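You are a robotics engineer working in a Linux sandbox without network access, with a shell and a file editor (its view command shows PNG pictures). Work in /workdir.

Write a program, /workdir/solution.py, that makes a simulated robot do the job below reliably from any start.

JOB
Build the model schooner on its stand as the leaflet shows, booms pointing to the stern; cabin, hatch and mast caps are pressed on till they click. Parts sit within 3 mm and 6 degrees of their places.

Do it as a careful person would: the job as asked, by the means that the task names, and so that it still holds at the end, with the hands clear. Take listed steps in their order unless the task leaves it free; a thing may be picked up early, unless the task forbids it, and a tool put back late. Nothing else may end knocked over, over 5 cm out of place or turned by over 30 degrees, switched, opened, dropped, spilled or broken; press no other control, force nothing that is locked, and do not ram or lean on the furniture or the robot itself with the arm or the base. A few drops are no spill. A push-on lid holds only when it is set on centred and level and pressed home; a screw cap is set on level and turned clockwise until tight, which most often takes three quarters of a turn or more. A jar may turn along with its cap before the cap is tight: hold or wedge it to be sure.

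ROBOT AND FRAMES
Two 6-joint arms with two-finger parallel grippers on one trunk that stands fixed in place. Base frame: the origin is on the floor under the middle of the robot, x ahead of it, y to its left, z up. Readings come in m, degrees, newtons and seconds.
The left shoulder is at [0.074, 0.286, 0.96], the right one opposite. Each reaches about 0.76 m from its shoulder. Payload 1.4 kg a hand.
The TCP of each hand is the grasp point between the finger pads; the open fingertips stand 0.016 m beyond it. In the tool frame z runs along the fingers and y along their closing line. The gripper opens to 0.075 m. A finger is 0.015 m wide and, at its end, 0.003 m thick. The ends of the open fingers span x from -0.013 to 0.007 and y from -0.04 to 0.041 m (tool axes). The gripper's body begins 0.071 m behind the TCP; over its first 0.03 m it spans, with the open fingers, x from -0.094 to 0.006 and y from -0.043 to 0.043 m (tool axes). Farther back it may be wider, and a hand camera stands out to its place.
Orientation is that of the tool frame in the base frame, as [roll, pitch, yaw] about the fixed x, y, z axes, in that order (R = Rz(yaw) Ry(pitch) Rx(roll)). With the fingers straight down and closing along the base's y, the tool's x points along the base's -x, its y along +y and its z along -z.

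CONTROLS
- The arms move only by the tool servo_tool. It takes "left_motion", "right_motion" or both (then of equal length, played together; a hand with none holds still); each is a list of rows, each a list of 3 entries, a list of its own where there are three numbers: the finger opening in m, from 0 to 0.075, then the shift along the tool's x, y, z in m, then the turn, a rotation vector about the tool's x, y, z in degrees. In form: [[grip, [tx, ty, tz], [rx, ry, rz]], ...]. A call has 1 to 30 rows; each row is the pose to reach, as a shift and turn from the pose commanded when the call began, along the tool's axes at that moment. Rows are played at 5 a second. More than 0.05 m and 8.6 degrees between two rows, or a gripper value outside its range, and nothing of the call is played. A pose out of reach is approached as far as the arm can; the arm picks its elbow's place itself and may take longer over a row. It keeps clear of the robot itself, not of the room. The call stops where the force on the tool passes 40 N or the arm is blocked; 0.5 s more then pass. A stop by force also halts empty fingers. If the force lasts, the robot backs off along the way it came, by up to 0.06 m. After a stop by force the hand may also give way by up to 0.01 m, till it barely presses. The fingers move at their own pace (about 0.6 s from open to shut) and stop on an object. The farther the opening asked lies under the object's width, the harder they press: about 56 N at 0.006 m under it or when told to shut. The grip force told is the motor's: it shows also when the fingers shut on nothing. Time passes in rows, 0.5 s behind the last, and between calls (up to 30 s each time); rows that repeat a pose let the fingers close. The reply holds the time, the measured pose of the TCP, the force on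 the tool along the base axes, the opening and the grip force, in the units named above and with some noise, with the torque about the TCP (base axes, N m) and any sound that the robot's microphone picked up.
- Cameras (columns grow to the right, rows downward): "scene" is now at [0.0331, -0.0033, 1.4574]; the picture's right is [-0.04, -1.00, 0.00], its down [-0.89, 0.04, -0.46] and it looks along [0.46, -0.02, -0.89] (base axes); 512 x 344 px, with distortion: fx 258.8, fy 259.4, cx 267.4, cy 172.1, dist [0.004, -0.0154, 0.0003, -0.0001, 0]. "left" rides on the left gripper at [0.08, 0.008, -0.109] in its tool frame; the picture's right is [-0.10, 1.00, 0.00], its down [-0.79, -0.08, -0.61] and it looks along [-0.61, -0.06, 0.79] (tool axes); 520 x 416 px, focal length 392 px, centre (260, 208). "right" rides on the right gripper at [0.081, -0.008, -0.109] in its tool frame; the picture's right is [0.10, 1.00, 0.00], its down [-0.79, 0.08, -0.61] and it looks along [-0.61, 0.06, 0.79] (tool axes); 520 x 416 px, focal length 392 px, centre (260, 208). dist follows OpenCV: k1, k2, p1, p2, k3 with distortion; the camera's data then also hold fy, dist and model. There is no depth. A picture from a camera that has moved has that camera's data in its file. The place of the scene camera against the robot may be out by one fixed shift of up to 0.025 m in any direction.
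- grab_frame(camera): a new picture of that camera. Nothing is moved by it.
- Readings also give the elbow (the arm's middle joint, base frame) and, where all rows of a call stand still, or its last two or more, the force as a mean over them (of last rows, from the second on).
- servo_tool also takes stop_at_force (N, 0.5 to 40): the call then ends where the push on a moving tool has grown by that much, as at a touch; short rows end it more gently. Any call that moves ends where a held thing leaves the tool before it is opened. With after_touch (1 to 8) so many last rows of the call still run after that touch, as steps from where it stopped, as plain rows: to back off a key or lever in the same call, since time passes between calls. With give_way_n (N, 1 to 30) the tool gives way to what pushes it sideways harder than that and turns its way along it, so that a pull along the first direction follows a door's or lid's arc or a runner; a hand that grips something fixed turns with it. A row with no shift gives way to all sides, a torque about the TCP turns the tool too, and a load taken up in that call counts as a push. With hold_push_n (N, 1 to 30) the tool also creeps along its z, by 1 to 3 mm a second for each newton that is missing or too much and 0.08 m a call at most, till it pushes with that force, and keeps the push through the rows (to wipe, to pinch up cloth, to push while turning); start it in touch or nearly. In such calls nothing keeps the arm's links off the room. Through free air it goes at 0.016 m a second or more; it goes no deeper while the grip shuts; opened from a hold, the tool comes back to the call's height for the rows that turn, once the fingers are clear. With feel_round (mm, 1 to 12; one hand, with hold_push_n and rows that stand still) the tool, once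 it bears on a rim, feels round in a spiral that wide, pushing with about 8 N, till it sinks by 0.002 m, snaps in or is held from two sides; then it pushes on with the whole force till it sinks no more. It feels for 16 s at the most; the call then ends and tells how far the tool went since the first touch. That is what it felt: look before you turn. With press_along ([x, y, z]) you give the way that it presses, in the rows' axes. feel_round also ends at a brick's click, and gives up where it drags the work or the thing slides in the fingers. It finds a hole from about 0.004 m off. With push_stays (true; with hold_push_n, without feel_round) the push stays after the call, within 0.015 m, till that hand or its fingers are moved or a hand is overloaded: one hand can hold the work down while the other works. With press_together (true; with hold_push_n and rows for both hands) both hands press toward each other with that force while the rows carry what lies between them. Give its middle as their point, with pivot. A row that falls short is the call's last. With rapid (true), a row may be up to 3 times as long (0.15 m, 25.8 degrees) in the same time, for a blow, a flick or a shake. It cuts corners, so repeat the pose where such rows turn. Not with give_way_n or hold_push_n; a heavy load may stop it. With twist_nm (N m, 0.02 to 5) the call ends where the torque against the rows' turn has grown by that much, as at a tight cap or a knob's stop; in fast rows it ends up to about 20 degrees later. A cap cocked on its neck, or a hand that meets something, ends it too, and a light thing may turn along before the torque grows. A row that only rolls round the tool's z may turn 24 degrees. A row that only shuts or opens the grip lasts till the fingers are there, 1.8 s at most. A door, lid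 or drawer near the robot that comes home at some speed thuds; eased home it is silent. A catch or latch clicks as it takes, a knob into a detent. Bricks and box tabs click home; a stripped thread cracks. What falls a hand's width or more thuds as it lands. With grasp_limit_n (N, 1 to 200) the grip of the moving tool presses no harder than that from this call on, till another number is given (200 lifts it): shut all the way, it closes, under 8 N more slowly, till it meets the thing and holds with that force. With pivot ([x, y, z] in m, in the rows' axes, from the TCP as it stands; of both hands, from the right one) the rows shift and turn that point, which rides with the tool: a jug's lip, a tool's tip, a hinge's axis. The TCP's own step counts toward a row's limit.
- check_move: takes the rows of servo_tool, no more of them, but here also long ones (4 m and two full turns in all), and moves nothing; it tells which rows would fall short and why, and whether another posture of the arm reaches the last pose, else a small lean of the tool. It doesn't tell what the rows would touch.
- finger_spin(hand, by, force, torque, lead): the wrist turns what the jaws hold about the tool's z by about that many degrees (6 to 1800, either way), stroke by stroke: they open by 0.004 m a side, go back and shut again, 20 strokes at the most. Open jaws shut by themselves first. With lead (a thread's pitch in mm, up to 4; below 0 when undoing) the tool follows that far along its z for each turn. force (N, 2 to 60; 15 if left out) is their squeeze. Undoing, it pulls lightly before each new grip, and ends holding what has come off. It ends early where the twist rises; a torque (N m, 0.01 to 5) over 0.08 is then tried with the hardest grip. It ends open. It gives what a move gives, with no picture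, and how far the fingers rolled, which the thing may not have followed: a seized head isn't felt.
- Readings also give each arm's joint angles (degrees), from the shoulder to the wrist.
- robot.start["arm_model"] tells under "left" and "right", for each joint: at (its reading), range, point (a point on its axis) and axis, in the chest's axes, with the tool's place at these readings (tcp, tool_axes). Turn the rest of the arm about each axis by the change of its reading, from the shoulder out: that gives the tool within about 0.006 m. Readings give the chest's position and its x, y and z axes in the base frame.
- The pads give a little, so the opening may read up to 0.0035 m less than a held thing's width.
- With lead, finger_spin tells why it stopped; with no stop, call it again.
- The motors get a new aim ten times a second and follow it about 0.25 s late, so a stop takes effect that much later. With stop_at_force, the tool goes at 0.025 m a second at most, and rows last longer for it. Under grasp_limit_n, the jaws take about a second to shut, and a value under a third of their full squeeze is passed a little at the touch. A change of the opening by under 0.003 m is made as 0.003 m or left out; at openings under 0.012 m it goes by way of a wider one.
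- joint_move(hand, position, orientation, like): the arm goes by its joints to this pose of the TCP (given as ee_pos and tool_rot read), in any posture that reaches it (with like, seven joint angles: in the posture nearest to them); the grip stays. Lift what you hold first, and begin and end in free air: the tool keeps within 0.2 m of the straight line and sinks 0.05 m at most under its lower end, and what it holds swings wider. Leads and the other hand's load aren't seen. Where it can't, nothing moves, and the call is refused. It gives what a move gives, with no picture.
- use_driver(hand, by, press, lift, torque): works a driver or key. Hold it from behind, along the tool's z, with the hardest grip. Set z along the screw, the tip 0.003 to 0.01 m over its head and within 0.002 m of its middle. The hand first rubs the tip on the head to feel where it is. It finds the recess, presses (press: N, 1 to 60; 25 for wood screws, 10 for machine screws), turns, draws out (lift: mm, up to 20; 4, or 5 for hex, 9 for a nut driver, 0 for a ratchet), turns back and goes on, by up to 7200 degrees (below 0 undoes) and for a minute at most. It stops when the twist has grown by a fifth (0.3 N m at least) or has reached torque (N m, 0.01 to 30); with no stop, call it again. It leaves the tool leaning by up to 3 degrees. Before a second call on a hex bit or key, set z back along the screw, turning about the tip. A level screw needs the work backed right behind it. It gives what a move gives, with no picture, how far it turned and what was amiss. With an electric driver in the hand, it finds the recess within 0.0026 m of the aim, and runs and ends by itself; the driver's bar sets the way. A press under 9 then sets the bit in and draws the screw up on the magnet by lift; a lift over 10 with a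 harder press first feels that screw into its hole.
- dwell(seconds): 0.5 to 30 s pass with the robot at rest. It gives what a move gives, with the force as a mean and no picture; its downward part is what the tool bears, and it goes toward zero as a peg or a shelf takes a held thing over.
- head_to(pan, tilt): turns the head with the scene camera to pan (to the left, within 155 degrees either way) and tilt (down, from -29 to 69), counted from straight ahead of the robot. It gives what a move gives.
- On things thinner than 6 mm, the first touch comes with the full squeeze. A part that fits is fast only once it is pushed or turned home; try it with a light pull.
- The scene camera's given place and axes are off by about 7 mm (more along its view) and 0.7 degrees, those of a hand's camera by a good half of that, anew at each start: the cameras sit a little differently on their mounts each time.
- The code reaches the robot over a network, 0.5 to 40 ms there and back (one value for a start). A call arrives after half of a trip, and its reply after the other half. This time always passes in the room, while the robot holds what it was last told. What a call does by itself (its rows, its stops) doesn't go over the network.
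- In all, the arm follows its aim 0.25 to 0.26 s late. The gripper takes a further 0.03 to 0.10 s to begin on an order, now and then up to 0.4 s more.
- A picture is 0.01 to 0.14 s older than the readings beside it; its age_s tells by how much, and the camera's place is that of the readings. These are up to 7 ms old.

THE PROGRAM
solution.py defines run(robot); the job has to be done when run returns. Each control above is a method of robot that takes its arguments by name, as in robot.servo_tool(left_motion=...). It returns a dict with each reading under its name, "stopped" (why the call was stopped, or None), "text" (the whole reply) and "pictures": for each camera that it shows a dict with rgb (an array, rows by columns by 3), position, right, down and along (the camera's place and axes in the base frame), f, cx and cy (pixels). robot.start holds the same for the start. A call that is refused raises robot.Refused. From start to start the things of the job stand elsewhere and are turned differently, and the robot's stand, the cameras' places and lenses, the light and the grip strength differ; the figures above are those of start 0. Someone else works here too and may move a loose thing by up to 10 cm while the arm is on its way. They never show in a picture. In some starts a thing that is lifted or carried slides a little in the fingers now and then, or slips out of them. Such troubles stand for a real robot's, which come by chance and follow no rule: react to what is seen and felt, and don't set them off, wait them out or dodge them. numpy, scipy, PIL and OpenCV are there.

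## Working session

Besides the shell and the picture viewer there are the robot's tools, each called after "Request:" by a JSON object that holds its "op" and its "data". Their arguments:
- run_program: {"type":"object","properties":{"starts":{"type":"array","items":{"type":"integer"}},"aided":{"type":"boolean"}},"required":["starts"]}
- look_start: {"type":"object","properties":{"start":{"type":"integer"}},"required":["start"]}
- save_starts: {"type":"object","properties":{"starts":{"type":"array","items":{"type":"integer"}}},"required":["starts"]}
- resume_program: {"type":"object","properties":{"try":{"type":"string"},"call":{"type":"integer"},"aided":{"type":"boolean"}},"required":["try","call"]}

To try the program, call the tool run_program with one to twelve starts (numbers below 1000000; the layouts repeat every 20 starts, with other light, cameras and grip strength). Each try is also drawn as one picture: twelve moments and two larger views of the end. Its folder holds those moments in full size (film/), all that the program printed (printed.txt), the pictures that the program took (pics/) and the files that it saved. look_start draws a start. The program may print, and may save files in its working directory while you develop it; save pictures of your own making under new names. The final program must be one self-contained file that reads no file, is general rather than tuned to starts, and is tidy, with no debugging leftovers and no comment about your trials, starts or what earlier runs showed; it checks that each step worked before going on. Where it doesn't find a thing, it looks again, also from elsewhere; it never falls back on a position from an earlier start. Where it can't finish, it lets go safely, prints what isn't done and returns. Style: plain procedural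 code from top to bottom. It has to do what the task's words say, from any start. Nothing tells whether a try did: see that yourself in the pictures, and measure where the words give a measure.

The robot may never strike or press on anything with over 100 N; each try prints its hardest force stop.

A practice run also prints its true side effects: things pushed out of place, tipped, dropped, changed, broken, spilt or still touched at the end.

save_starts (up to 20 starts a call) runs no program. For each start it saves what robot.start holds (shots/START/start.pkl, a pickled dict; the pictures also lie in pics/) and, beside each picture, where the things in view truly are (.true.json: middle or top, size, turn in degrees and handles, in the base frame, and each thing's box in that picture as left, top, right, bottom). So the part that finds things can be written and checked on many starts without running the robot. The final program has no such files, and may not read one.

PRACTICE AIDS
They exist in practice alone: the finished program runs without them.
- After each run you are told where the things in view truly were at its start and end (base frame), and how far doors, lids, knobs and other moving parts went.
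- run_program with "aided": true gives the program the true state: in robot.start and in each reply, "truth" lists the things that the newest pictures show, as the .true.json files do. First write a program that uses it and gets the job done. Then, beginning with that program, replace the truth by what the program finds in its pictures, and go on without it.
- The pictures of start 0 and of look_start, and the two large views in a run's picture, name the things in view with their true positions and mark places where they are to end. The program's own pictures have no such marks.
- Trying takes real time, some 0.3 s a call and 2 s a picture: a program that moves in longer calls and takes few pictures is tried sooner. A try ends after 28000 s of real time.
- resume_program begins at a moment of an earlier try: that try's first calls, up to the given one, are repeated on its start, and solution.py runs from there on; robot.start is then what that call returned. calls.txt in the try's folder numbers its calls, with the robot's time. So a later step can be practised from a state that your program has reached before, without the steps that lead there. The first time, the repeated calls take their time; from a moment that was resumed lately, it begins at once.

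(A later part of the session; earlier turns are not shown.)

```bash
cd /workdir; cat src/h_plan.py
```

```text
# ---------------------------------------------------------------- planning grips and the stations on a part's way

def plank_grips(name):
    """Planks are gripped across their top edges, best near the middle."""
    (_, (stern, length, beam), thickness, _, _) = PLANKS[name]
    return [(Y, beam * width, (stern + along * length, 0, thickness - 0.5), (span * length, 0, 0), cost)
            for along, span, width, cost in ((0.46, 0.13, 1, 0), (0.22, 0.06, 0.97, 1.5), (0.68, 0.05, 0.96, 1.5), (0.08, 0.06, 0.85, 3))]


def sleeve_grips():
    return [(turn(Z * angle * DEG) @ Y, 13.7, (0, 0, 42), (0, 0, 34), abs(angle) / 40) for angle in (0, -25, 25, -45, 45)]


# closing axis, width, middle and half sizes of the gripped patch, cost;
# for some also the range of the fingers' slant, and whether only the pads' slanting heels touch
GRIPS = {name: plank_grips(name) for name in PLANKS} | {
    "stand": [(turn(Z * angle * DEG) @ Y, 5.5, (0, 0, 65), (0, 0, 38), abs(angle) / 100) for angle in range(-75, 91, 15)],
    "cabin": [(Y, 33.5, (0, 0, 10), (10, 0, 7.8), 0), (X, 37.8, (0, 0, 10), (0, 10, 7.8), 0.1), (Z, 17.8, (0, 0, 8.9), (15, 14, 0), 0.3)],
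    "hatch": [(Y, 31.3, (0, 0, 7), (9, 0, 5.8), 0), (X, 27.5, (0, 0, 7), (0, 9, 5.8), 0), (Z, 12.8, (0, 0, 6.4), (12, 13, 0), 0.3)],
    "bowsprit": [(Y, 10.1, (0, 0, 5), (12, 0, 5), 0), (Y, 9.5, (34, 0, 5), (18, 0, 5), 1), (Z, 9.9, (31, 0, 5), (24, 3, 0), 0.5),
                 (X, 68, (22, 0, 5), (0, 3, 5), 1.5)]
    + [(X * flip, 68, (22, 1.6 * side, 5), (0, 1, 4), 2, sorted((-42 * side * flip, -66 * side * flip))) for side in (1, -1) for flip in (1, -1)],
    "cask": [(Y, 13.7, (0, 0, 8.5), (0, 0, 5), 0), (Z, 25.7, (0, 0, 3.85), (1.2, 1.2, 0), 4)],
    "helm": [(Y, 10.8, (0, 0, 8), (5.4, 0, 8), 0), (X, 14, (-1.6, 0, 9), (0, 5, 7), 0.6),
             (Y, 20, (-7.4, 0, 12), (1, 0, 0), 3), (Z, 25, (0, 0, 3.5), (1.6, 1.6, 0), 3)],
    "mast": [(Y, 7.5, (0, 0, 85), (0, 0, 40), 0)],
    "jib": [(Y, 10.8, (0, 0, 13), (5.4, 0, 12), 0), (X, 10.8, (0, 0, 12), (0, 5.4, 11), 0.2), (Y, 2.2, (-8, 0, 52), (20, 0, 18), 0.5)]
    + [(X * side, 10.8, (0, 4.2 * side, 18), (0, 1.2, 6), 1, (-56, -45), True) for side in (1, -1)],
    "small gaff": sleeve_grips(), "large gaff": sleeve_grips(),
    "cap": [(Y, 14.6, (0, 0, 6), (0, 0, 5.5), 0)],
}
GRIP_SETS = {}
FINGER_CORNERS = np.unique(FINGERS[1].corners, axis=0)
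ROOMY, SLACK, HOVER, TRANSFER = 0.005, 0.008, 0.015, 3.0


def spins_of(name):
    """The turns about its own axis that leave a part looking the same."""
    count = 24 if name in ROUND else 2 if name in ("cabin", "hatch") else 1
    return np.array([frame(axes=turn(Z * 2 * np.pi * k / count)) for k in range(count)])


def off_the_ground(name, tools, width, margins):
    """The shifts that keep these grips' fingertips over the ground when the part lies with that side up."""
    ups = np.array([rest[2] for rest in rests_of(name)])
    ups = ups[(tools[:, :3, 2] @ ups.T).argmin(1)]
    tips = box((-5, 7), (-width / 2 - 7, width / 2 + 7), (16,)) * MM @ tools[:, :3, :3].transpose(0, 2, 1) + tools[:, None, :3, 3]
    lacking = (SHAPES[name].corners @ ups.T).min(0) + margins - (tips * ups[:, None]).sum(2).min(1)
    return ups * np.maximum(0, lacking)[:, None]


def grip_family(name, count, axis, width, middle, halves, slants=(), by_heel=False):
    """Tool poses that pinch this patch and keep clear of the rest of the part, with a cost for doing either barely, and where they touch."""
    shape, random = SHAPES[name], np.random.default_rng(2)
    patch = box(*(np.linspace(m - h, m + h, min(int(1.4 * h), 30) + 1) for m, h in zip(middle, halves))) * MM
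    along = Rotation.from_rotvec(np.outer(random.uniform(*slants or (0, 360), count) * DEG, axis)).apply(X if axis[2] else -Z)
    across = np.outer(random.choice((1,) if slants else (-1, 1), count), axis)
    poses = np.tile(np.eye(4), (count, 1, 1))
    poses[:, :3, :3] = np.stack([np.cross(across, along), across, along], -1)
    depths = 0.5 + 13 * random.random(count) ** 1.5
    on_pad = np.column_stack([random.uniform(*(-4 - depths, -4) if by_heel else (-5, 6), count), 0 * depths, 16 - depths]) * MM
    poses[:, :3, 3] = random.choice(patch, count) - (poses[:, :3, :3] @ on_pad[..., None])[..., 0]
    poses[::2, :3, 3] += off_the_ground(name, poses, width, random.uniform(2, 3.5, count) * MM)[::2]
    x, _, z = np.moveaxis((patch - poses[:, None, :3, 3]) @ poses[:, :3, :3], -1, 0) / MM
    touch = np.clip([(16 - z) / 4, (z + 11) / 4, (7 - x) / 2, (x + 5 + 0.3 * (16 - z)) / 2], 0, 1).prod(0) + 1e-9
    points = (np.vstack([shape.cloud[::2], shape.corners[::3]]) - poses[:, None, :3, 3]) @ poses[:, :3, :3]
    free = np.array([clearance(PALM, each).min() > MM for each in points])
    points[..., 1] = abs(points[..., 1]) - (width + 3) * MM / 2
    rooms = np.array([clearance(FINGERS[1], each[each[:, 1] > -MM] * (1, 0, 1) + Y * 2 * MM).min(initial=0.004) for each in points])
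    shares = touch.sum(1) / np.percentile(touch.sum(1), 80)
    keep, costs = free & (rooms > 1.5 * MM) & (shares > 0.15), 3 * np.maximum(0, 1 - shares) ** 2 + 5 * (1 - rooms / 0.004) ** 2
    return poses[keep], costs[keep], (touch @ patch / touch.sum(1, keepdims=True))[keep]


def grips_of(name):
    """Many poses of the tool on a part, each with its width, the lines that the pads align, and a cost."""
    if name not in GRIP_SETS:
        shape, rows = SHAPES[name], []
        for axis, width, middle, halves, cost, *slants in GRIPS[name]:
            count = int((2000 if name in ROUND else 4000 if slants else 7000) / len(GRIPS[name]) ** 0.5)
            for pose, more, contact in zip(*grip_family(name, count, axis, width, middle, halves, *slants)):
                off_centre = norm(np.cross(contact - shape.centre * (name in PLANKS, 0, 1), axis))
                rows.append((pose, width * MM, np.array(halves) > 0, cost + more + off_centre / 0.08))
        GRIP_SETS[name] = Record(**dict(zip(("poses", "widths", "lines", "costs"), map(np.array, zip(*rows)))))
    return GRIP_SETS[name]


def station(local, parent=None, depth=0.0, cost=0.0, final=False, rest=None):
    """A place for a part: on a flat top, or that deep in or on something. One that is set down leaning comes to rest at another station."""
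    return Record(local=local, parent=parent, depth=depth, cost=cost, final=final, rest=rest)


def strain(arm, tools):
    """A cost for coming near the joints' limits."""
    spare = leeway(arm, joints_for(arm.parent.local, tools))
    return np.where(spare.min(-1) > DEG, (np.maximum(0, 1 - spare / (20 * DEG)) ** 2).sum(-1), np.inf)


def yielding(arm, tools):
    """How far the wrist's joints, all together, give way to each newton that the fingertips press down with."""
    q = joints_for(arm.parent.local, tools)
    tips, pitch = tools[..., :3, 3] + tools[..., :3, 2] * 0.012, q[..., 1:4].sum(-1)
    root = (tools @ inverse(FLANGE))[..., :3, 3]
    ahead = np.stack([np.cos(q[..., 0]), np.sin(q[..., 0]), 0 * pitch], -1)
    out, aside = ((tips - root) * ahead).sum(-1), np.cross(ahead, tips - root)[..., 2]
    return np.hypot(out + WRIST * np.cos(pitch), aside) / STIFFNESS[3]


def rough_costs(arm, tools, widths, depth, obstacles, least):
    """The cost of each tool pose from the arm's reach and from how near the hand's corners come to things."""
    costs = np.maximum(strain(arm, tools), strain(arm, tools + np.outer(np.eye(4)[2] * (depth + HOVER if depth else 0.004), np.eye(4)[3])))
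    index = np.flatnonzero(np.isfinite(costs))
    finger = FINGER_CORNERS + Y * (widths[index, None, None] + SLACK) / 2
    body = np.tile(np.vstack([PALM.corners, CAMERA_STALK[arm.name].corners]), (len(index), 1, 1))
    points = np.hstack([finger, finger * (1, -1, 1), body]) @ tools[index, :3, :3].transpose(0, 2, 1) + tools[index, None, :3, 3]
    room = points[..., 2] - TABLE
    for (shape, pose), low, high in zip(obstacles.bodies, obstacles.low, obstacles.high):
        if len(index) and (np.maximum(low - tools[0, :3, 3], tools[0, :3, 3] - high) < 0.2).all():
            near = ((points > low - ROOMY) & (points < high + ROOMY)).all(2) & (room.min(1, keepdims=True) > least)
            room[near] = np.minimum(room[near], clearance(shape, carry(inverse(pose), points[near])))
    tips, rest = room[:, :2 * len(FINGER_CORNERS)].min(1), room[:, 2 * len(FINGER_CORNERS):].min(1)
    costs[index] += np.where((tips > 1.6 * least) & (rest > 3 * least), 0.3 * (1 + tools[index, 2, 2]) + 2.5 * np.maximum(0, 1 - tips / 0.005) ** 2
                             + np.maximum(0, 1 - rest / 0.02) ** 2, np.inf)
    return costs


def room_at(arm, tool, opening, obstacles, enough=ROOMY):
    q = reach(arm, tool)
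    return -1 if q is None else gap(arm_bodies(arm, q, opening), obstacles, enough, floor=0)


def examine(arm, shape, pose, tool, width, depth, obstacles, least=MM, slack=SLACK):
    """Whether a grip is free at a station: the least room that it has, and the way out for the empty hand."""
    itself, opening = boxed([([(shape, pose)], 0)]), min(OPEN, width + slack)
    room = room_at(arm, tool, opening, obstacles) if slack == SLACK or room_at(arm, tool, opening, itself) > least else -1
    for height in np.arange(depth + HOVER, 0, -0.03) if depth else ():
        room = room if room < least else min(room, room_at(arm, shifted(tool, Z * height), width, obstacles))
    for way in (-tool[:3, 2], unit(Z - tool[:3, 2]), Z) if room >= least else ():
        rooms = [room]
        for length in np.arange(0.012, 0.13, 0.012):
            out = shifted(tool, way * length)
            own = room_at(arm, out, opening, itself, 0.012)
            rooms.append(room_at(arm, out, opening, obstacles) if own > least else -1)
            if rooms[-1] < least:
                break
            if length > 0.03 and own >= 0.012:
                return Record(room=min(rooms), out=way * length)
    return None


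def cheapest_route(costs, stations, legs):
    """The cheapest chain of up to that many transfers from the first station to a final one."""
    values, tables = np.array([0 if each.final else np.inf for each in stations]), []
    rests = [stations.index(each if each.final else each.rest or each) for each in stations]
    for _ in range(legs):
        arrivals = costs + (values[rests] + [each.cost for each in stations]).astype(costs.dtype)[:, None]
        arrivals[0] = np.inf
        totals = costs + (arrivals.min(0) + TRANSFER)
        tables.append((totals, arrivals))
        values = np.where([each.final for each in stations], 0, totals.min(1))
    route, here = [], 0
    for totals, arrivals in tables[::-1]:
        if np.isfinite(values[0]) and not stations[here].final:
            route.append((here, totals[here].argmin(), arrivals[:, totals[here].argmin()].argmin()))
            here = rests[route[-1][2]]
    return values[0], route


def plan_route(thing, stations, legs, worst=np.inf):
    """The first transfer of the best route over these stations, or None. Grips are checked only as they are chosen."""
    grips, spins, arms = grips_of(thing.name), spins_of(thing.name), list(world.arms.values())
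    held = thing.parent in arms
    if held:
        own = dict(poses=inverse(thing.local), widths=thing.width, lines=grips.lines[0], costs=0)
        grips = Record(**{key: np.concatenate([[value], getattr(grips, key)[:None if legs > 1 else 0]]) for key, value in own.items()})
    count, checked = len(grips.poses), {}
    needed = np.where(held & (np.arange(count) == 0), 0, MM)
    obstacles = [obstacles_for(arm, [thing], PARKED) for arm in arms]
    poses = np.array([pose_of(each) @ spins for each in stations])
    costs = np.array([[np.hstack([rough_costs(arm, pose @ grips.poses, grips.widths, each.depth, around, MM * (not held)) + grips.costs / 2
                                  for arm, around in zip(arms, obstacles)]) for pose in spun] for spun, each in zip(poses, stations)])
    for cost, spun, each in zip(costs, poses, stations):
        if each.depth and thing.name in CLICKING:
            cost += [np.hstack([100 * yielding(arm, pose @ grips.poses) for arm in arms]) for pose in spun]
    if held:
        costs[0] = np.inf
        costs[0, 0, arms.index(thing.parent) * count] = 0
        checked[0, 0, arms.index(thing.parent) * count] = None
    least = np.float32(costs.min(1))
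    for _ in range(1500):
        value, route = cheapest_route(least, stations, legs)
        if not value < worst:
            return None
        keys = [(n, costs[n, :, column].argmin(), column) for start, column, end in route for n in (start, end)]
        if all(key in checked for key in keys):
            hand, index = divmod(keys[0][2], count)
            to = Record(**vars(stations[route[0][2]]))
            to.local = to.local @ spins[keys[1][1]]
            return Record(arm=arms[hand], grip=grips.poses[index], width=grips.widths[index], lines=grips.lines[index], value=value,
                          spin=spins[keys[0][1]], to=to, out=checked[keys[1]].out,
                          way=[each for _, _, end in route for each in (stations[end], stations[end].rest) if each])
        for n, spin, column in set(keys) - set(checked):
            hand, index = divmod(column, count)
            pose, grip = poses[n, spin], grips.poses[index]
            found = checked[n, spin, column] = examine(arms[hand], thing.shape, pose, pose @ grip, grips.widths[index],
                                                       stations[n].depth, obstacles[hand], needed[index])
            costs[n, spin, column] += 0.6 * (1 - found.room / ROOMY) ** 2 if found else np.inf
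            if not found:
                alike = abs((grips.poses - grip)[:, :3] * (1, 1, 1, 25)).max((1, 2)) < 0.17
                costs[n, spin, hand * count + np.flatnonzero(alike)] += 0.15
            least[n] = costs[n].min(0)
    return None


HULL = make_shape([(np.vstack([box((-134, 100), (-42, 42), (0, 100)), box((168,), (-3, 3), (0, 100))]), "black")], step=6)


def is_loose(thing):
    return thing.name not in ("tray", "leaflet", "stand") and thing not in world.fitted.values()


def apart(one, two, enough):
    """The distance between two (shape, pose) pairs, up to what is enough."""
    return gap([one], boxed([([two], 0)]), enough, floor=0)


def yard_of(name):
    return SHAPES["stand"] if name in ("keel", "red plank") else HULL


def in_the_yard(name, pose, site, share=1.0):
    """Whether a thing lying there is in the way of the ship, or too near it to be picked up."""
    margin = share * (0.014 if name in PLANKS else 0.04)
    return apart((SHAPES[name], pose), (yard_of(name), site), margin) < margin


def room_map(bodies):
    """For each cell of the map, how far it is outside of the ground that these bodies cover, or less than nothing."""
    covered = np.zeros(MAP.size[::-1], np.uint8)
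    for shape, pose in bodies:
        paint(covered, MAP, carry(pose, shape.corners), 1)
    return (cv2.distanceTransform(1 - covered, cv2.DIST_L2, 5) - cv2.distanceTransform(covered, cv2.DIST_L2, 5)) * MAP.pitch


def free_ground(thing):
    """For each cell of the map, the room that a thing has there, and the height of the ground."""
    tray, big = named("tray")[0], thing.name in BIG
    others = [other for other in world.things if other not in (thing, tray)]
    pits = [(SHAPES["cap"], pose_of(tray) @ frame((x * MM, y * MM, 0))) for x, y, *_ in TRAY_HOLES + TRAY_PINS]
    off_tray, on_table = room_map(placed([tray])), -(MAP.places[..., :2] @ world.table[:, :2].T + world.table[:, 2]).max(2)
    rooms = [room_map(placed(others)), room_map(world.fixtures.values()) - 0.02, np.where(on_table > 0, 1, 0),
             np.where(off_tray > 0, off_tray, np.where(off_tray < -0.008, room_map(pits) + 0.016 * (not big), 0))]
    if thing.name != "stand":
        rooms.append(room_map([(yard_of(thing.name), world.site)]) - 0.015 * (not big))
    return np.min(rooms, 0), np.where(off_tray > 0, TABLE, TRAY_TOP)


def free_stations(thing, count, rests=()):
    """Places on the table and on the tray, clear of other things, where the part can be put down."""
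    (rooms, ground), reserved, found = free_ground(thing), boxed([(world.reserved + [PLATFORM], 0)]), []
    rests = rests or [rest for rest in rests_of(thing.name) if thing.name != "cask" or rest[2, 2] < 0.9]
    for rest in rests:
        x, y, yaw = world.random.uniform((0.2, -0.6, 0), (0.58, 0.6, 2 * np.pi), (30000 if thing.name in BIG else 1500, 3)).T
        poses = np.tile(np.eye(4), (len(x), 1, 1))
        poses[:, :3, :3], poses[:, 0, 3], poses[:, 1, 3] = Rotation.from_rotvec(np.outer(yaw, Z)).as_matrix(), x, y
        lying = resting(thing.name, rest, np.zeros(3))
        outline = carry(lying, thing.shape.cloud)
        outline = outline[np.unique((outline[:, :2] / (0.2 * thing.shape.radius)).round(), axis=0, return_index=True)[1].tolist()
                          + ConvexHull(outline[:, :2]).vertices.tolist()]
        u, v = np.moveaxis(project(MAP, outline @ poses[:, :3, :3].transpose(0, 2, 1) + poses[:, None, :3, 3] + Z * TABLE)
                           .astype(int).clip(0, MAP.size - 1), -1, 0)
        room = rooms[v, u].min(1)
        free = np.flatnonzero(room > (0.008 if thing.name == "stand" else 0.016 if thing.name in PLANKS else 0.025))
        places = (station(shifted(poses[k] @ lying, Z * ground[v[k, 0], u[k, 0]]), cost=2 * max(0, 1 - room[k] / 0.05)) for k in free)
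        found += itertools.islice((place for place in places if gap([(thing.shape, place.local)], reserved, floor=0) > 0.015),
                                  math.ceil(count / len(rests)))
    return found + pile_stations(thing)


def leaning_stations(thing, places):
    """At these places, a part that lies on a broad face can also be set down leaning a little."""
    found = []
    for place in places if thing.name in ("cabin", "hatch", "helm", "bowsprit") else ():
        ground = carry(place.local, thing.shape.centre) * (1, 1, 0) + Z * carry(place.local, thing.shape.corners)[:, 2].min()
        level = [axis for axis in place.local[:3, :3].T if abs(axis[2]) < 0.1]
        for side in (1, -1) if len(level) == 2 else ():
            axes = turn(level[world.random.integers(2)] * side * 20 * DEG) @ place.local[:3, :3]
            found.append(station(resting(thing.name, axes, ground), cost=place.cost + 1.5, rest=place))
    return found


def pile_stations(thing):
    """A plank can also wait on one that is needed later."""
    later = [*PLANKS][[*PLANKS].index(thing.name) + 1:] if thing.name in PLANKS else []
    places = [station(pose_of(other) @ resting(thing.name, turn(Z * yaw), other.shape.centre * (1, 1, 2)), cost=3)
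              for other in world.things if other.name in later and pose_of(other)[2, 2] > 0.999 for yaw in (0, np.pi)]
    return [place for place in places if has_room(thing, place) and not in_the_yard(thing.name, place.local, world.site)]


def turns_of(name):
    """The turns, in degrees, with which a part can sit in or on a socket."""
    return (0, 90, 180, 270) if name in ("helm", "bowsprit", "jib") else (0, -50, 50) if "gaff" in name else (0,)


def tray_stations(name):
    """The holes or pins of the tray that take this part, with each way that it can be turned there."""
    places = TRAY_PINS if "gaff" in name else [hole[:2] for hole in TRAY_HOLES if hole[2] == BORES.get(name)]
    depth = 27 * MM if "gaff" in name else -SHAPES[name].corners[:, 2].min()
    return [station(frame((x * MM, y * MM, 0), turn(Z * (angle - 90) * DEG)), tray, depth, 1.5)
            for tray in named("tray") for angle in turns_of(name) for x, y in places]


def seat_stations(seat):
    """The seat, and for a part that can sit there turned wrongly, those ways as stations on its way."""
    name, base, place, depth, _ = SEATS[seat]
    base = world.fitted.get(base) or named("stand")[0]
    return [station(frame(np.array(place) * MM, turn(Z * angle * DEG)), base, depth * MM, 1.5 * (angle != 0), angle == 0)
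            for angle in turns_of(name)]


def has_room(thing, place):
    others = [other for other in world.things if other not in (thing, place.parent)]
    bodies = [(thing.shape, shifted(pose_of(place), Z * height)) for height in (0.005, place.depth + HOVER)]
    return gap(bodies, boxed([(placed(others) + world.reserved + [PLATFORM], 0)]), 0.004) >= 0.004


def spare_stations(thing, count):
    """Final stations where a thing can wait; the more it is tipped over there, the more they cost."""
    places = free_stations(thing, count) + [place for place in tray_stations(thing.name) if has_room(thing, place)]
    return [station(place.local, place.parent, place.depth, place.cost + 2 * (1 - place.local[2, 2]), True)
            for place in places if norm(pose_of(place)[:3, 3] - pose_of(thing)[:3, 3]) > 0.012]


def route_to(thing, stations):
    """The first transfer toward a final one of these stations: straight there if that is easy, else by way of others."""
    start = [station(pose_of(thing), depth=thing.socket.depth if thing.socket else 0)]
    direct = plan_route(thing, start + [each for each in stations if each.final], 1)
    if direct and direct.value < 2.2 * TRANSFER:
        return direct
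    stations = [each for each in stations + tray_stations(thing.name) if each.final or has_room(thing, each)]
    for count, legs in ((24, 3), (56, 4)):
        places = free_stations(thing, count)
        roundabout = plan_route(thing, start + stations + places + leaning_stations(thing, places[::1 if legs > 3 else 3]), legs,
                                direct.value - 1 if direct else np.inf)
        if roundabout or direct:
            return roundabout or direct
    return None


def easiest_grip(thing, pose, others):
    """The least bothersome grip on a thing in this pose, with those of the others that have to go for it and the room that the arm needs.

    A small part may be gripped askew: the pads then turn it square."""
    grips, options = grips_of(thing.name), [Record(cost=np.inf, gone=[], bodies=[])]
    picks, depth = world.random.integers(len(grips.poses), size=12000), thing.socket.depth if thing.socket else 0
    skews = world.random.uniform(-1, 1, (len(picks), 3)) * (35, 35, 15) * DEG * (thing.shape.radius < 0.04 and not depth)
    skews[::3] = 0
    spins = np.tile(np.eye(4), (len(picks), 1, 1))
    spins[:, :3, :3] = Rotation.from_rotvec(skews @ pose[:3, :3]).as_matrix()
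    spins = frame(thing.shape.centre) @ spins @ frame(-thing.shape.centre) @ world.random.choice(spins_of(thing.name), len(picks))
    tools, widths, skews = pose @ spins @ grips.poses[picks], grips.widths[picks], np.linalg.norm(skews, axis=1)
    for arm in world.arms.values():
        fixed = obstacles_for(arm, [thing, *others], PARKED)
        costs = rough_costs(arm, tools, widths, depth, fixed, MM) + grips.costs[picks] / 2 + (skews > 0) + 5 * skews
        for k in np.argsort(costs + 4 * world.random.random(len(picks)))[:min(50, np.isfinite(costs).sum())]:
            found = examine(arm, thing.shape, pose, tools[k], widths[k], depth, fixed, MM, SLACK + 0.006 * (skews[k] > 0))
            if found:
                postures = [joints_for(arm.parent.local, shifted(tools[k], step)) for step in (0, found.out, Z * (depth + HOVER))]
                bodies = [body for q in postures for body in arm_bodies(arm, q, widths[k] + SLACK)]
                gone = in_the_path(bodies, others)
                options.append(Record(cost=costs[k] + bother_of(gone), gone=gone, bodies=bodies, arm=arm, spin=spins[k], out=found.out,
                                      grip=grips.poses[picks[k]], width=widths[k], lines=grips.lines[picks[k]]))
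    return min(options, key=lambda option: option.cost)


def in_the_path(bodies, things):
    return [thing for thing in things if gap(bodies, boxed([(placed([thing]), 0)]), 0.006, floor=0) < 0.006]


def bother_of(things):
    return sum(5 if thing.name == "mast" else 3 if thing.socket else 2 for thing in things)


def plan_drag(thing, shift, without):
    """An arm and a pose of its shut fingers on top of the thing from which they can drag it that far, or None.

    A plank can also be drawn lengthwise by its end."""
    pose, options = pose_of(thing), []
    tops = carry(pose, thing.shape.skin[thing.shape.skin[:, 3:6] @ pose[2, :3] > 0.7, :3])
    along = pose[:3, 0] @ unit(shift) * (thing.name in PLANKS)
    for share in (0, 0.35, 0.7) if abs(along) > 0.8 else (0,):
        spot = middle_of(thing) + pose[:3, 0] * np.sign(along) * share * thing.shape.radius
        tools, slants = fingertips_on(tops[(np.linalg.norm((tops - spot)[:, :2], axis=1) - 3 * tops[:, 2]).argmin()], 60, 45)
        for arm in world.arms.values():
            costs = np.maximum(strain(arm, frame(Z * 0.01) @ tools), strain(arm, frame(shift - Z * 0.003) @ tools))
            options += zip(costs + slants + share, itertools.repeat(arm), tools)
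    return first_clear(options, (shift / 2, shift), [thing, *without])


def plan_press(thing):
    """An arm and a pose of its shut fingers from which they can press straight down on the thing, or None."""
    tools, slants = fingertips_on(carry(pose_of(thing), Z * thing.shape.corners[:, 2].max()), 60, 10)
    options = [option for arm in world.arms.values()
               for option in zip(strain(arm, tools) + 30 * yielding(arm, tools) + slants, itertools.repeat(arm), tools)]
    return first_clear(options, [Z * 0.003], [thing])


def fingertips_on(point, tilt, roll):
    """Many poses of the tool, slanted by up to these angles, whose shut fingertips rest on the point; and a cost for their slants."""
    angles = world.random.uniform(-1, 1, (1500, 3)) * (roll * DEG, tilt * DEG, np.pi)
    tools = np.tile(np.eye(4), (len(angles), 1, 1))
    tools[:, :3, :3] = Rotation.from_euler("xyz", angles).as_matrix() @ DOWN
    tips = tools[:, :3, :3] @ box((-5, 7), (-2.7, 2.7), (16,)).T * MM
    lowness = np.exp(-tips[:, 2:] / MM)
    tools[:, :3, 3] = point - (tips * lowness).sum(2) / lowness.sum(2)
    return tools, angles ** 2 @ (4, 1, 0)


def first_clear(options, steps, without):
    """The cheapest of these arms and tool poses whose hand has room at each step from there and on its way in."""
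    obstacles = {arm: obstacles_for(arm, without, PARKED) for arm in world.arms.values()}
    backs = {arm: np.vstack([PALM.corners, CAMERA_STALK[arm.name].corners]) for arm in obstacles}
    options = [(cost, arm, tool) for cost, arm, tool in options if cost < np.inf and carry(tool, backs[arm])[:, 2].min() > TABLE + 0.008]
    for _, arm, tool in sorted(options, key=lambda option: option[0])[:150]:
        if all(room_at(arm, shifted(tool, step), 0, obstacles[arm]) >= 0.004 for step in (*steps, Z * 0.01, way_off(tool))):
            return arm, tool
    return None


def way_off(tool):
    return Z * 0.012 - tool[:3, 2] * 0.025
```

```bash
cd /workdir; cat src/i_work.py
```

```text
# ---------------------------------------------------------------- picking up and putting down

def shove_of(thing):
    """The slip of a thing that has been pushed over the table; in a socket it can only be raised or turned."""
    if thing.socket:
        return thing, spread((0.2, 0.2, 6), (1, 1, 0.3) if thing.name in PLANKS else (1.5, 1.5, 22 if "gaff" in thing.name else 10))
    return thing, spread((6, 6, 0.1), (0.1, 0.1, 3 if thing.name in BIG else 10)), frame(middle_of(thing))


def slide_of(thing):
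    """The slip of a held thing between the pads."""
    return thing, spread((4, 0.4, 4), (1, 6, 1)), pose_of(thing.parent) @ frame(Z * 0.008)


def widest_opening(arm, thing, tool, width):
    """The widest opening with which the hand is about as free as with the least one, and its way out; or None."""
    obstacles, options = obstacles_for(arm, [thing], PARKED), []
    for slack in (SLACK, 0.014, 0.024):
        found = examine(arm, thing.shape, pose_of(thing), tool, width, 0, obstacles, -0.5 * MM, slack)
        if found and room_at(arm, tool, min(OPEN, width + slack), boxed([(placed([thing]), 0)])) > 0:
            options.append((min(found.room, 0.003) + 0.03 * slack, slack, (min(OPEN, width + slack), found.out)))
    return max(options)[2] if options else None


def shun(thing, grip):
    """Makes grips like this one less welcome from now on."""
    grips = grips_of(thing.name)
    grips.costs += 1.0 * (abs((grips.poses - grip)[:, :3] * (1, 1, 1, 25)).max((1, 2)) < 0.3)


def hover_over(thing, plan):
    """Brings the open fingers before a thing and makes sure that it is there. Returns their way out."""
    arm, seen = plan.arm, thing.confirmed
    for stage in range(3):
        tool = pose_of(thing) @ plan.spin @ plan.grip
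        room = widest_opening(arm, thing, tool, plan.width)
        if not room:
            raise Trouble("no room for the fingers at the " + thing.name)
        arm.opening, out = room
        if stage == 2:
            break
        if stage == 0 or norm(step_between(pose_of(arm), shifted(tool, out))[:3]) > 0.012:
            travel(arm, joints_or_trouble(arm, shifted(tool, out)))
        if stage == 1:
            run_in(arm, shifted(tool, out - unit(out) * 0.01), unit(out) * 0.01)
        view = look(arm, shove_of(thing))
        say("hover", thing, view)  #D
        seen = shows(view, thing) or (seen and not lacks(view, thing))
    thing.confirmed, thing.misses = False, 2 * (not seen)
    if not seen:
        raise Trouble("the %s isn't where it was" % thing.name)
    return out


def note_grip(arm, thing, plan):
    """The part rides on the hand now, centred between the pads and turned as they press it."""
    tool, thing.local = pose_of(arm), thing.local @ plan.spin
    attach(thing, arm)
    if plan.spin[2, 2] < 0.99:
        loosen(thing, spread(2, 8))
    loosen(thing, spread((0.4, 3, 0.4), (3, 1.5, 3)), tool @ frame(Z * 0.008))
    pose, across = pose_of(thing), tool[:3, 1]
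    contact = carry(pose @ plan.grip, Z * 0.008)
    rows = [(*across, *np.cross(contact - pose[:3, 3], across), (tool[:3, 3] - contact) @ across)] / np.array(0.2 * MM)
    lines = [(0, 0, 0, *np.cross(line, across), -line @ across) for line in pose[:3, :3].T[plan.lines]]
    rows = np.vstack([rows, np.array(lines) / ((2 if thing.name in PLANKS else 0.8) * DEG)])
    learn(thing, arm, rows[:, :6].T @ rows[:, :6], rows[:, :6].T @ rows[:, 6])
    thing.width, thing.pinched, thing.out = plan.width, arm.width, plan.out


def grasp(thing, plan):
    """Shuts the fingers on a thing and checks that they hold it. Returns the way that they came in."""
    arm = plan.arm
    park(other_arm(arm))
    out = hover_over(thing, plan)
    tool = pose_of(thing) @ plan.spin @ plan.grip
    for attempt in range(3):
        glide(arm, shifted(tool, unit(out) * 0.009), 0.006)
        q = glide(arm, tool, 0.003)
        log("  grip miss", step_between(pose_of(arm), tool)[:3] * 1000)  #D
        if norm(step_between(pose_of(arm), tool)[:3]) < 1.3 * MM:
            break
        note_trim(arm, q)
    opening = arm.opening
    set_opening(arm, 0)
    log("  width", round(arm.width * 1000, 1), "of", round(plan.width * 1000, 1), "moved", step_between(tool, pose_of(arm))[:3] * 1000)  #D
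    if abs(arm.width + 1.5 * MM - plan.width) > 3 * MM + 0.15 * plan.width * (thing.name in PLANKS):
        set_opening(arm, opening)
        glide(arm, shifted(tool, out))
        thing.misses = 2
        raise Trouble("the fingers missed the " + thing.name)
    note_grip(arm, thing, plan)
    return out


def lift(thing, out=Z * HOVER):
    """Takes a held thing straight up, out of its socket or off its ground; at the end of the arm's reach by the way that the hand came."""
    arm, socket = thing.parent, thing.socket
    rise = Z * (HOVER + (socket.depth - max(0, height_over(thing, socket)) if socket else 0))
    goal = shifted(pose_of(arm), rise if socket or reach(arm, shifted(pose_of(arm), rise)) is not None else 0.7 * out)
    for force in (0, 2, 5, 10):
        glide(arm, goal, 0.004, Z * force)
        if pose_of(arm)[2, 3] > goal[2, 3] - 0.007:
            thing.socket = None
            return
    let_go(thing, socket)
    raise Trouble("the %s doesn't come free" % thing.name)


def pick_up(thing, plan):
    """Grips and lifts a thing. After failures in a row, it is looked at anew, and then given more room."""
    try:
        lift(thing, grasp(thing, plan))
    except Trouble as trouble:
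        shun(thing, plan.grip)
        world.failures += 1
        if thing in world.things and not load_of(plan.arm):
            if world.failures % 3 == 0:
                raise NoRoute(trouble) from trouble
            if world.failures % 3 == 2 and thing.name not in BIG and not thing.socket:
                forget(thing)
        raise
    world.failures, thing.clicked = 0, False


def check_hold(thing):
    arm = thing.parent
    if arm.width < thing.pinched - max(2 * MM, 0.25 * thing.pinched) or thing.misses >= 4:
        note_loss(thing)
        raise Trouble("the %s has slipped out of the fingers" % thing.name)


def settle(thing, place):
    """The part is taken to be down in its socket, with no more than the play that it has there."""
    yaw = heading((inverse(pose_of(place)) @ pose_of(thing))[:3, 0]) * (thing.name not in (*PLANKS, *ROUND))
    lean = 1.2 if thing.name in ("mast", "jib") else 0.2 if thing.name in PLANKS else 0.7
    swing = 0.01 if thing.name in ROUND else 0.25 if thing.name in PLANKS else 2
    reset(thing, place.parent, place.local @ frame(axes=turn(Z * yaw)), spread(0.25, (lean, lean, swing)))
    thing.socket = place


def let_go(thing, socket):
    """Takes the strain off the arm, opens the fingers and draws them away."""
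    arm = thing.parent
    arm.trim = np.zeros(6)
    play(arm, [arm.q] * 2)
    tool, thing.socket = pose_of(arm), socket
    attach(thing, socket and socket.parent)
    opening, out = widest_opening(arm, thing, tool, thing.width) or (min(OPEN, thing.width + SLACK), thing.out)
    set_opening(arm, opening)
    if socket:
        settle(thing, socket)
    else:
        loosen(thing, spread(1.0, 2))
    glide(arm, shifted(tool, out), 0.006)
    arm.opening = min(OPEN, opening + 0.012)


def tool_for(thing, place, height):
    """The tool's pose with the held part that high over a station."""
    pose = pose_of(place)
    return shifted(pose, (pose[:3, 2] if place.depth else Z) * height) @ inverse(thing.local)


def bring_over(thing, place, height):
    """Carries a held part to that height over a station and sees how it sits in the fingers."""
    arm = thing.parent
    park(other_arm(arm))
    travel(arm, joints_or_trouble(arm, tool_for(thing, place, height)))
    view = look(arm, *ship_slips(), slide_of(thing))
    say("over", thing, view, place.parent or thing)  #D
    check_hold(thing)
    if room_at(arm, tool_for(thing, place, 0), thing.width, obstacles_for(arm)) < -1.5 * MM:
        raise Trouble("the %s doesn't go there as it is held" % thing.name)


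def put_down(thing, place):
    arm = thing.parent
    bring_over(thing, place, HOVER)
    run_in(arm, tool_for(thing, place, 0.007), Z * 0.008)
    for below in (1.5, 4):
        glide(arm, tool_for(thing, place, -below * MM), 0.002)
        if step_between(pose_of(place), pose_of(thing))[2] < 0.5 * MM:
            break
    log("  put", step_between(pose_of(place), pose_of(thing)) * (1000, 1000, 1000, 57, 57, 57))  #D
    let_go(thing, None)
    reset(thing, None, shifted(pose_of(place.rest or place), step_between(pose_of(place), pose_of(thing))[:3] * (1, 1, 0)), spread((2, 2, 0.3), (0.5, 0.5, 3)))
    view = look(arm, shove_of(thing))
    say("put down", thing, view)  #D
    thing.misses = 0 if shows(view, thing) else 2


# ---------------------------------------------------------------- fitting

def entry_points(thing):
    """Where a part first meets its seat, in its own frame."""
    return np.array([(0, 0, thing.shape.corners[:, 2].min())] + [(STERN_PIN * MM, 0, 0)] * (thing.name in PLANKS))


def offsets_from(thing, place):
    return carry(inverse(pose_of(place)) @ pose_of(thing), entry_points(thing)) - entry_points(thing)


def height_over(thing, place):
    return offsets_from(thing, place)[:, 2].max()


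def beside(thing, place):
    """How far a part's entry is from its station's line."""
    return np.linalg.norm(offsets_from(thing, place)[:, :2], axis=1).max()


def slide(thing, place, height, pace, force=0.0):
    """Moves a held part along its station's line to that height, pushing down with that force."""
    arm, start = thing.parent, height_over(thing, place)
    heights = np.linspace(start, height, math.ceil(abs(height - start) / pace) + 1)[1:]
    play(arm, [joints_for(arm.parent.local, tool_for(thing, place, each)) for each in (*heights, height)], -Z * force)


def ship_slips():
    """How the ship may have changed: the stand may have been pushed, a mast may lean over and a gaff may swing round."""
    return ([shove_of(stand) for stand in named("stand")]
            + [(mast, spread(0.05, (3, 3, 0.05)), pose_of(mast) @ MAST_PIVOT) for mast in world.fitted.values() if mast.name == "mast"]
            + [(gaff, spread(0.05, (0.5, 0.5, 8))) for gaff in world.fitted.values() if "gaff" in gaff.name])


def is_on_a_mast(place):
    return place.parent in named("mast")


def watch(thing, place, eyes):
    """Sees where a held part and its seat are; either may have moved, which the first eye that sees it tells best."""
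    views = []
    for eye in eyes:
        views.append(look(eye, *ship_slips(), *[slide_of(thing)] * (not any(shows(view, thing) for view in views))))
    for view in views: say(view.camera.parent.name, thing, view, place.parent)  #D
    log("  seen", offsets_from(thing, place).ravel() * 1000 - [0, 0, place.depth * 1000] * len(entry_points(thing)))  #D
    check_hold(thing)
    if named("stand")[0].misses >= 3:
        raise Trouble("the stand isn't where it was")


def sight_in(thing, place, earlier):
    """Sees afresh, with the other hand from two new sides, how a held part stands over its station. Returns the arms that see them."""
    arm, eyes = thing.parent, []
    tools = tool_for(thing, place, 0), shifted(tool_for(thing, place, 0), thing.out), tool_for(thing, place, place.depth + HOVER)
    avoid = [body for tool in tools for body in arm_bodies(arm, joints_for(arm.parent.local, tool))]
    target = carry(pose_of(thing), entry_points(thing).mean(0) - Z * 0.002)
    loosen(thing, spread(0.7, 0.7))
    loosen(place.parent, spread(0.02, (0.7, 0.7, 0.02)) if is_on_a_mast(place) else spread((0.1, 0.1, 0.01), (0.01, 0.01, 0.1)))
    for _ in range(2):
        watcher = go_to_see([thing, place.parent], target, 0.2, earlier[-1:], avoid, [other_arm(arm)])
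        if watcher:
            eyes = [watcher]
            watch(thing, place, eyes)
            earlier.append(pose_of(watcher.camera)[:3, 3])
    return eyes + [arm]


def line_up(thing, place, eyes):
    """Holds a part just over its station, as well in line as the arm can."""
    arm = thing.parent
    for _ in range(3):
        for _ in range(2):
            run_in(arm, tool_for(thing, place, place.depth + 0.006), Z * 0.009)
            log("  run in", round(beside(thing, place) * 1000, 1), round((height_over(thing, place) - place.depth) * 1000, 1))  #D
            if beside(thing, place) < 0.6 * MM:
                break
        before = tool_for(thing, place, place.depth)
        if eyes:
            watch(thing, place, eyes)
        if norm(step_between(before, tool_for(thing, place, place.depth))[:3]) < 0.8 * MM and beside(thing, place) < 1.0 * MM:
            break


def note_entry(thing, place):
    """A part that has gone in is on its station's line."""
    pose, axes = pose_of(thing), pose_of(place)[:3, :2].T
    rows = np.array([(*axis, *np.cross(pose[:3, :3] @ point, axis), -off) for point, offsets in zip(entry_points(thing), offsets_from(thing, place))
                     for axis, off in zip(axes, offsets)]) / ((2 if is_on_a_mast(place) else 0.5) * MM)
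    loosen(thing, spread((0.7, 0.7, 0.1), 0.3))
    learn(thing, place.parent, rows[:, :6].T @ rows[:, :6], rows[:, :6].T @ rows[:, 6])


def enter(thing, place):
    """Pecks at the hole or pin with a held part, where it is seen and round that place, till it goes in. Returns the arms that see it."""
    earlier, eyes, clicks = [pose_of(thing.parent.camera)[:3, 3]], [], world.clicks
    for attempt in range(12):
        radius, angle = 0.6 * MM * attempt ** 0.5 * (attempt % 4 > 0), 2.4 * attempt
        trial = Record(**vars(place))
        trial.local = place.local @ frame(turn(Z * angle) @ X * radius, turn(Z * radius * world.random.normal() * 6 * (thing.name in PLANKS)))
        if attempt % 4 == 0 or is_on_a_mast(place):
            run_in(thing.parent, tool_for(thing, place, place.depth + 0.008), Z * 0.009)
            eyes = sight_in(thing, place, earlier)
        line_up(thing, trial, eyes if attempt % 4 == 0 else [])
        thing.socket = place
        for force in (0, 2.5):
            slide(thing, trial, place.depth - 0.009, 0.0015, force)
            log("  peck", attempt, force, offsets_from(thing, place).ravel() * 1000 - [0, 0, place.depth * 1000] * len(entry_points(thing)))  #D
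            if height_over(thing, place) < place.depth - 0.005:
                break
        watch(thing, place, eyes)
        if world.clicks > clicks or (height_over(thing, place) < place.depth - 0.0045 and beside(thing, place) < 0.005):
            note_entry(thing, place)
            return eyes
        lift(thing)
    raise Trouble("the %s doesn't go in" % thing.name)


def push_home(thing, place):
    """Slides a held part that has entered down to its seat, with more force where it sticks."""
    stuck = 0
    while stuck < 3:
        height = height_over(thing, place)
        slide(thing, place, max(height - 0.025, -2 * MM), 0.004 if height > 0.03 else 0.002, 1.0 + 3 * stuck)
        log("  down", stuck, offsets_from(thing, place).ravel() * 1000)  #D
        if height_over(thing, place) < (0.3 + stuck) * MM:
            break
        stuck = stuck + 1 if height_over(thing, place) > height - 0.004 else 0
    if height_over(thing, place) > 0.014:
        raise Trouble("the %s sticks on its way down" % thing.name)


def press(arm, clicks):
    """Presses the fingertips down where they are, harder and harder, till one more click has been heard than that."""
    q, arm.trim, last = arm.q, np.zeros(6), 0
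    for force in (7, 11, 15, 19, 23, 27, 31):
        if world.clicks == clicks:
            play(arm, [q] * 4, -np.outer(np.linspace(last, force, 4), Z))
            log("  press", force, step_between(tool_at(arm, q), pose_of(arm))[:3] * 1000, world.robot.log[-1]["reply"][arm.name + "_force"])  #D
            last = force
    play(arm, [q] * 4, -np.outer(np.linspace(last, 0, 4), Z))


def rake_mast(thing, place, angle):
    """If a held part is on a mast, leans that toward the stern by this angle and to neither side."""
    if is_on_a_mast(place):
        mast, height = place.parent, height_over(thing, place)
        raked = mast.socket.local @ MAST_PIVOT @ frame(axes=turn(-Y * angle)) @ inverse(MAST_PIVOT)
        reset(mast, mast.parent, raked, spread(0.25, (1, 1, 0.01)))
        glide(thing.parent, tool_for(thing, place, max(height, 0)), 0.002)


def seat_and_let_go(thing, place, clicks):
    """Pushes a held part home; one that has to click is pressed till more clicks than that have been heard.

    A mast has play in its hole and is left leaning the way that its sail pulls it."""
    try:
        rake_mast(thing, place, 0)
        push_home(thing, place)
        if thing.name in CLICKING and world.clicks == clicks and height_over(thing, place) < 0.006:
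            press(thing.parent, clicks)
        rake_mast(thing, place, 3 * DEG)
    finally:
        thing.clicked |= world.clicks > clicks
    let_go(thing, place)


def error_of(thing, place):
    """How far a part is from its station: the distance of its middle, and its turn."""
    middle = frame(thing.shape.centre)
    error = step_between(pose_of(as_turned(thing, place)) @ middle, pose_of(thing) @ middle)
    return norm(error[:3]), norm(error[3:5] if thing.name in ROUND else error[3:])


def as_turned(thing, place):
    """Of the station's turns that are all the same to a part, the one nearest to how the part is turned."""
    spin = min(spins_of(thing.name), key=lambda spin: norm(step_between(pose_of(place) @ spin, pose_of(thing))[3:]))
    return Record(**vars(place) | dict(local=place.local @ spin))


def is_in_line(thing, place):
    """Whether a part is in or on its station already, so that pushing and turning it will do."""
    return (thing.socket is not None and beside(thing, place) < 0.005 and height_over(thing, place) < place.depth - 0.003
            and error_of(thing, place)[1] < (70 if "gaff" in thing.name else 25) * DEG)


def transfer(thing, stations):
    """Moves a part to a final one of these stations, if need be by way of others. Returns the arms that saw it arrive."""
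    for _ in range(5):
        held = thing.parent in world.arms.values()
        plan = route_to(thing, stations)
        if not plan:
            raise NoRoute("there is no way to move the " + thing.name)
        log(thing.name, plan.arm.name, "legs", sum(not each.rest for each in plan.way), "lean" * bool(plan.to.rest), "value", round(plan.value, 1), "width", round(plan.width * 1000, 1), "tilt", round(np.degrees(np.arccos(-(pose_of(thing) @ plan.spin @ plan.grip)[2, 2]))), "to", pose_of(plan.to)[:3, 3] * 1000)  #D
        stations, final = stations + [each for each in plan.way if each not in stations], plan.to.final
        if not held:
            pick_up(thing, plan)
            view = look(plan.arm, slide_of(thing))
            say("lifted", thing, view)  #D
            check_hold(thing)
            plan = plan_route(thing, [station(pose_of(thing)), Record(**vars(plan.to) | dict(final=True))], 1)
            if not plan:
                continue
        thing.out, eyes, clicks = plan.out, [plan.arm], world.clicks
        if plan.to.depth:
            bring_over(thing, plan.to, plan.to.depth + HOVER)
            eyes = enter(thing, plan.to)
            seat_and_let_go(thing, plan.to, clicks)
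        else:
            put_down(thing, plan.to)
        if final:
            return eyes
        if thing.misses >= 2:
            break
    raise Trouble("the %s hasn't got to its place" % thing.name)


def adjust(thing, place):
    """Takes hold of a part that is in line with its seat and pushes and turns it home."""
    plan = plan_route(thing, [station(pose_of(thing)), station(place.local, place.parent, final=True)], 1)
    if not plan:
        raise Trouble("the %s can't be gripped where it sits" % thing.name)
    log("adjust", thing.name, plan.arm.name, np.array(error_of(thing, place)) * (1000, 57))  #D
    grasp(thing, plan)
    place = as_turned(thing, place)
    glide(plan.arm, tool_for(thing, place, max(0, height_over(thing, place)) + MM), 0.003)
    seat_and_let_go(thing, place, world.clicks)
    return [plan.arm]


def touch(thing, plan, action):
    """Sets the shut fingertips on a thing, lets them act there and takes them away."""
    if not plan:
        raise Trouble("the fingertips can't get at the " + thing.name)
    arm, grip = plan[0], inverse(pose_of(thing)) @ plan[1]
    park(other_arm(arm))
    arm.opening = 0.03
    travel(arm, joints_or_trouble(arm, shifted(plan[1], way_off(plan[1]))))
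    view = look(arm, *(ship_slips() if thing.socket else [shove_of(thing)]))
    say("touch", thing, view)  #D
    if lacks(view, thing) and not thing.socket:
        thing.misses = 2
        raise Trouble("the %s isn't where it was" % thing.name)
    set_opening(arm, 0)
    for _ in range(2):
        run_in(arm, shifted(pose_of(thing) @ grip, Z * 0.005), Z * 0.006)
    glide(arm, shifted(pose_of(thing) @ grip, -Z * 0.003), 0.002)
    log("  touched", step_between(pose_of(thing) @ grip, pose_of(arm))[:3] * 1000)  #D
    try:
        action(arm)
    finally:
        glide(arm, shifted(pose_of(arm), way_off(pose_of(arm))), 0.006)
        arm.opening = 0.03
    return [arm]


def press_on(thing):
    clicks = world.clicks
    eyes = touch(thing, plan_press(thing), lambda arm: press(arm, clicks))
    thing.clicked = world.clicks > clicks
    return eyes


def drag(thing, shift, plan):
    """Presses the fingertips lightly on a thing and slides it over the table."""
    def pull(arm):
        start = pose_of(arm)
        glide(arm, start, push=-Z * 3)
        glide(arm, shifted(start, shift), 0.004, unit(shift) * 1.5 - Z * 3)
        log("  dragged", step_between(start, pose_of(arm))[:3] * 1000, shift * 1000)  #D
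        thing.local = shifted(thing.local, step_between(start, pose_of(arm))[:3] * (1, 1, 0))
        loosen(*shove_of(thing))

    touch(thing, plan, pull)
    thing.misses = 2
```

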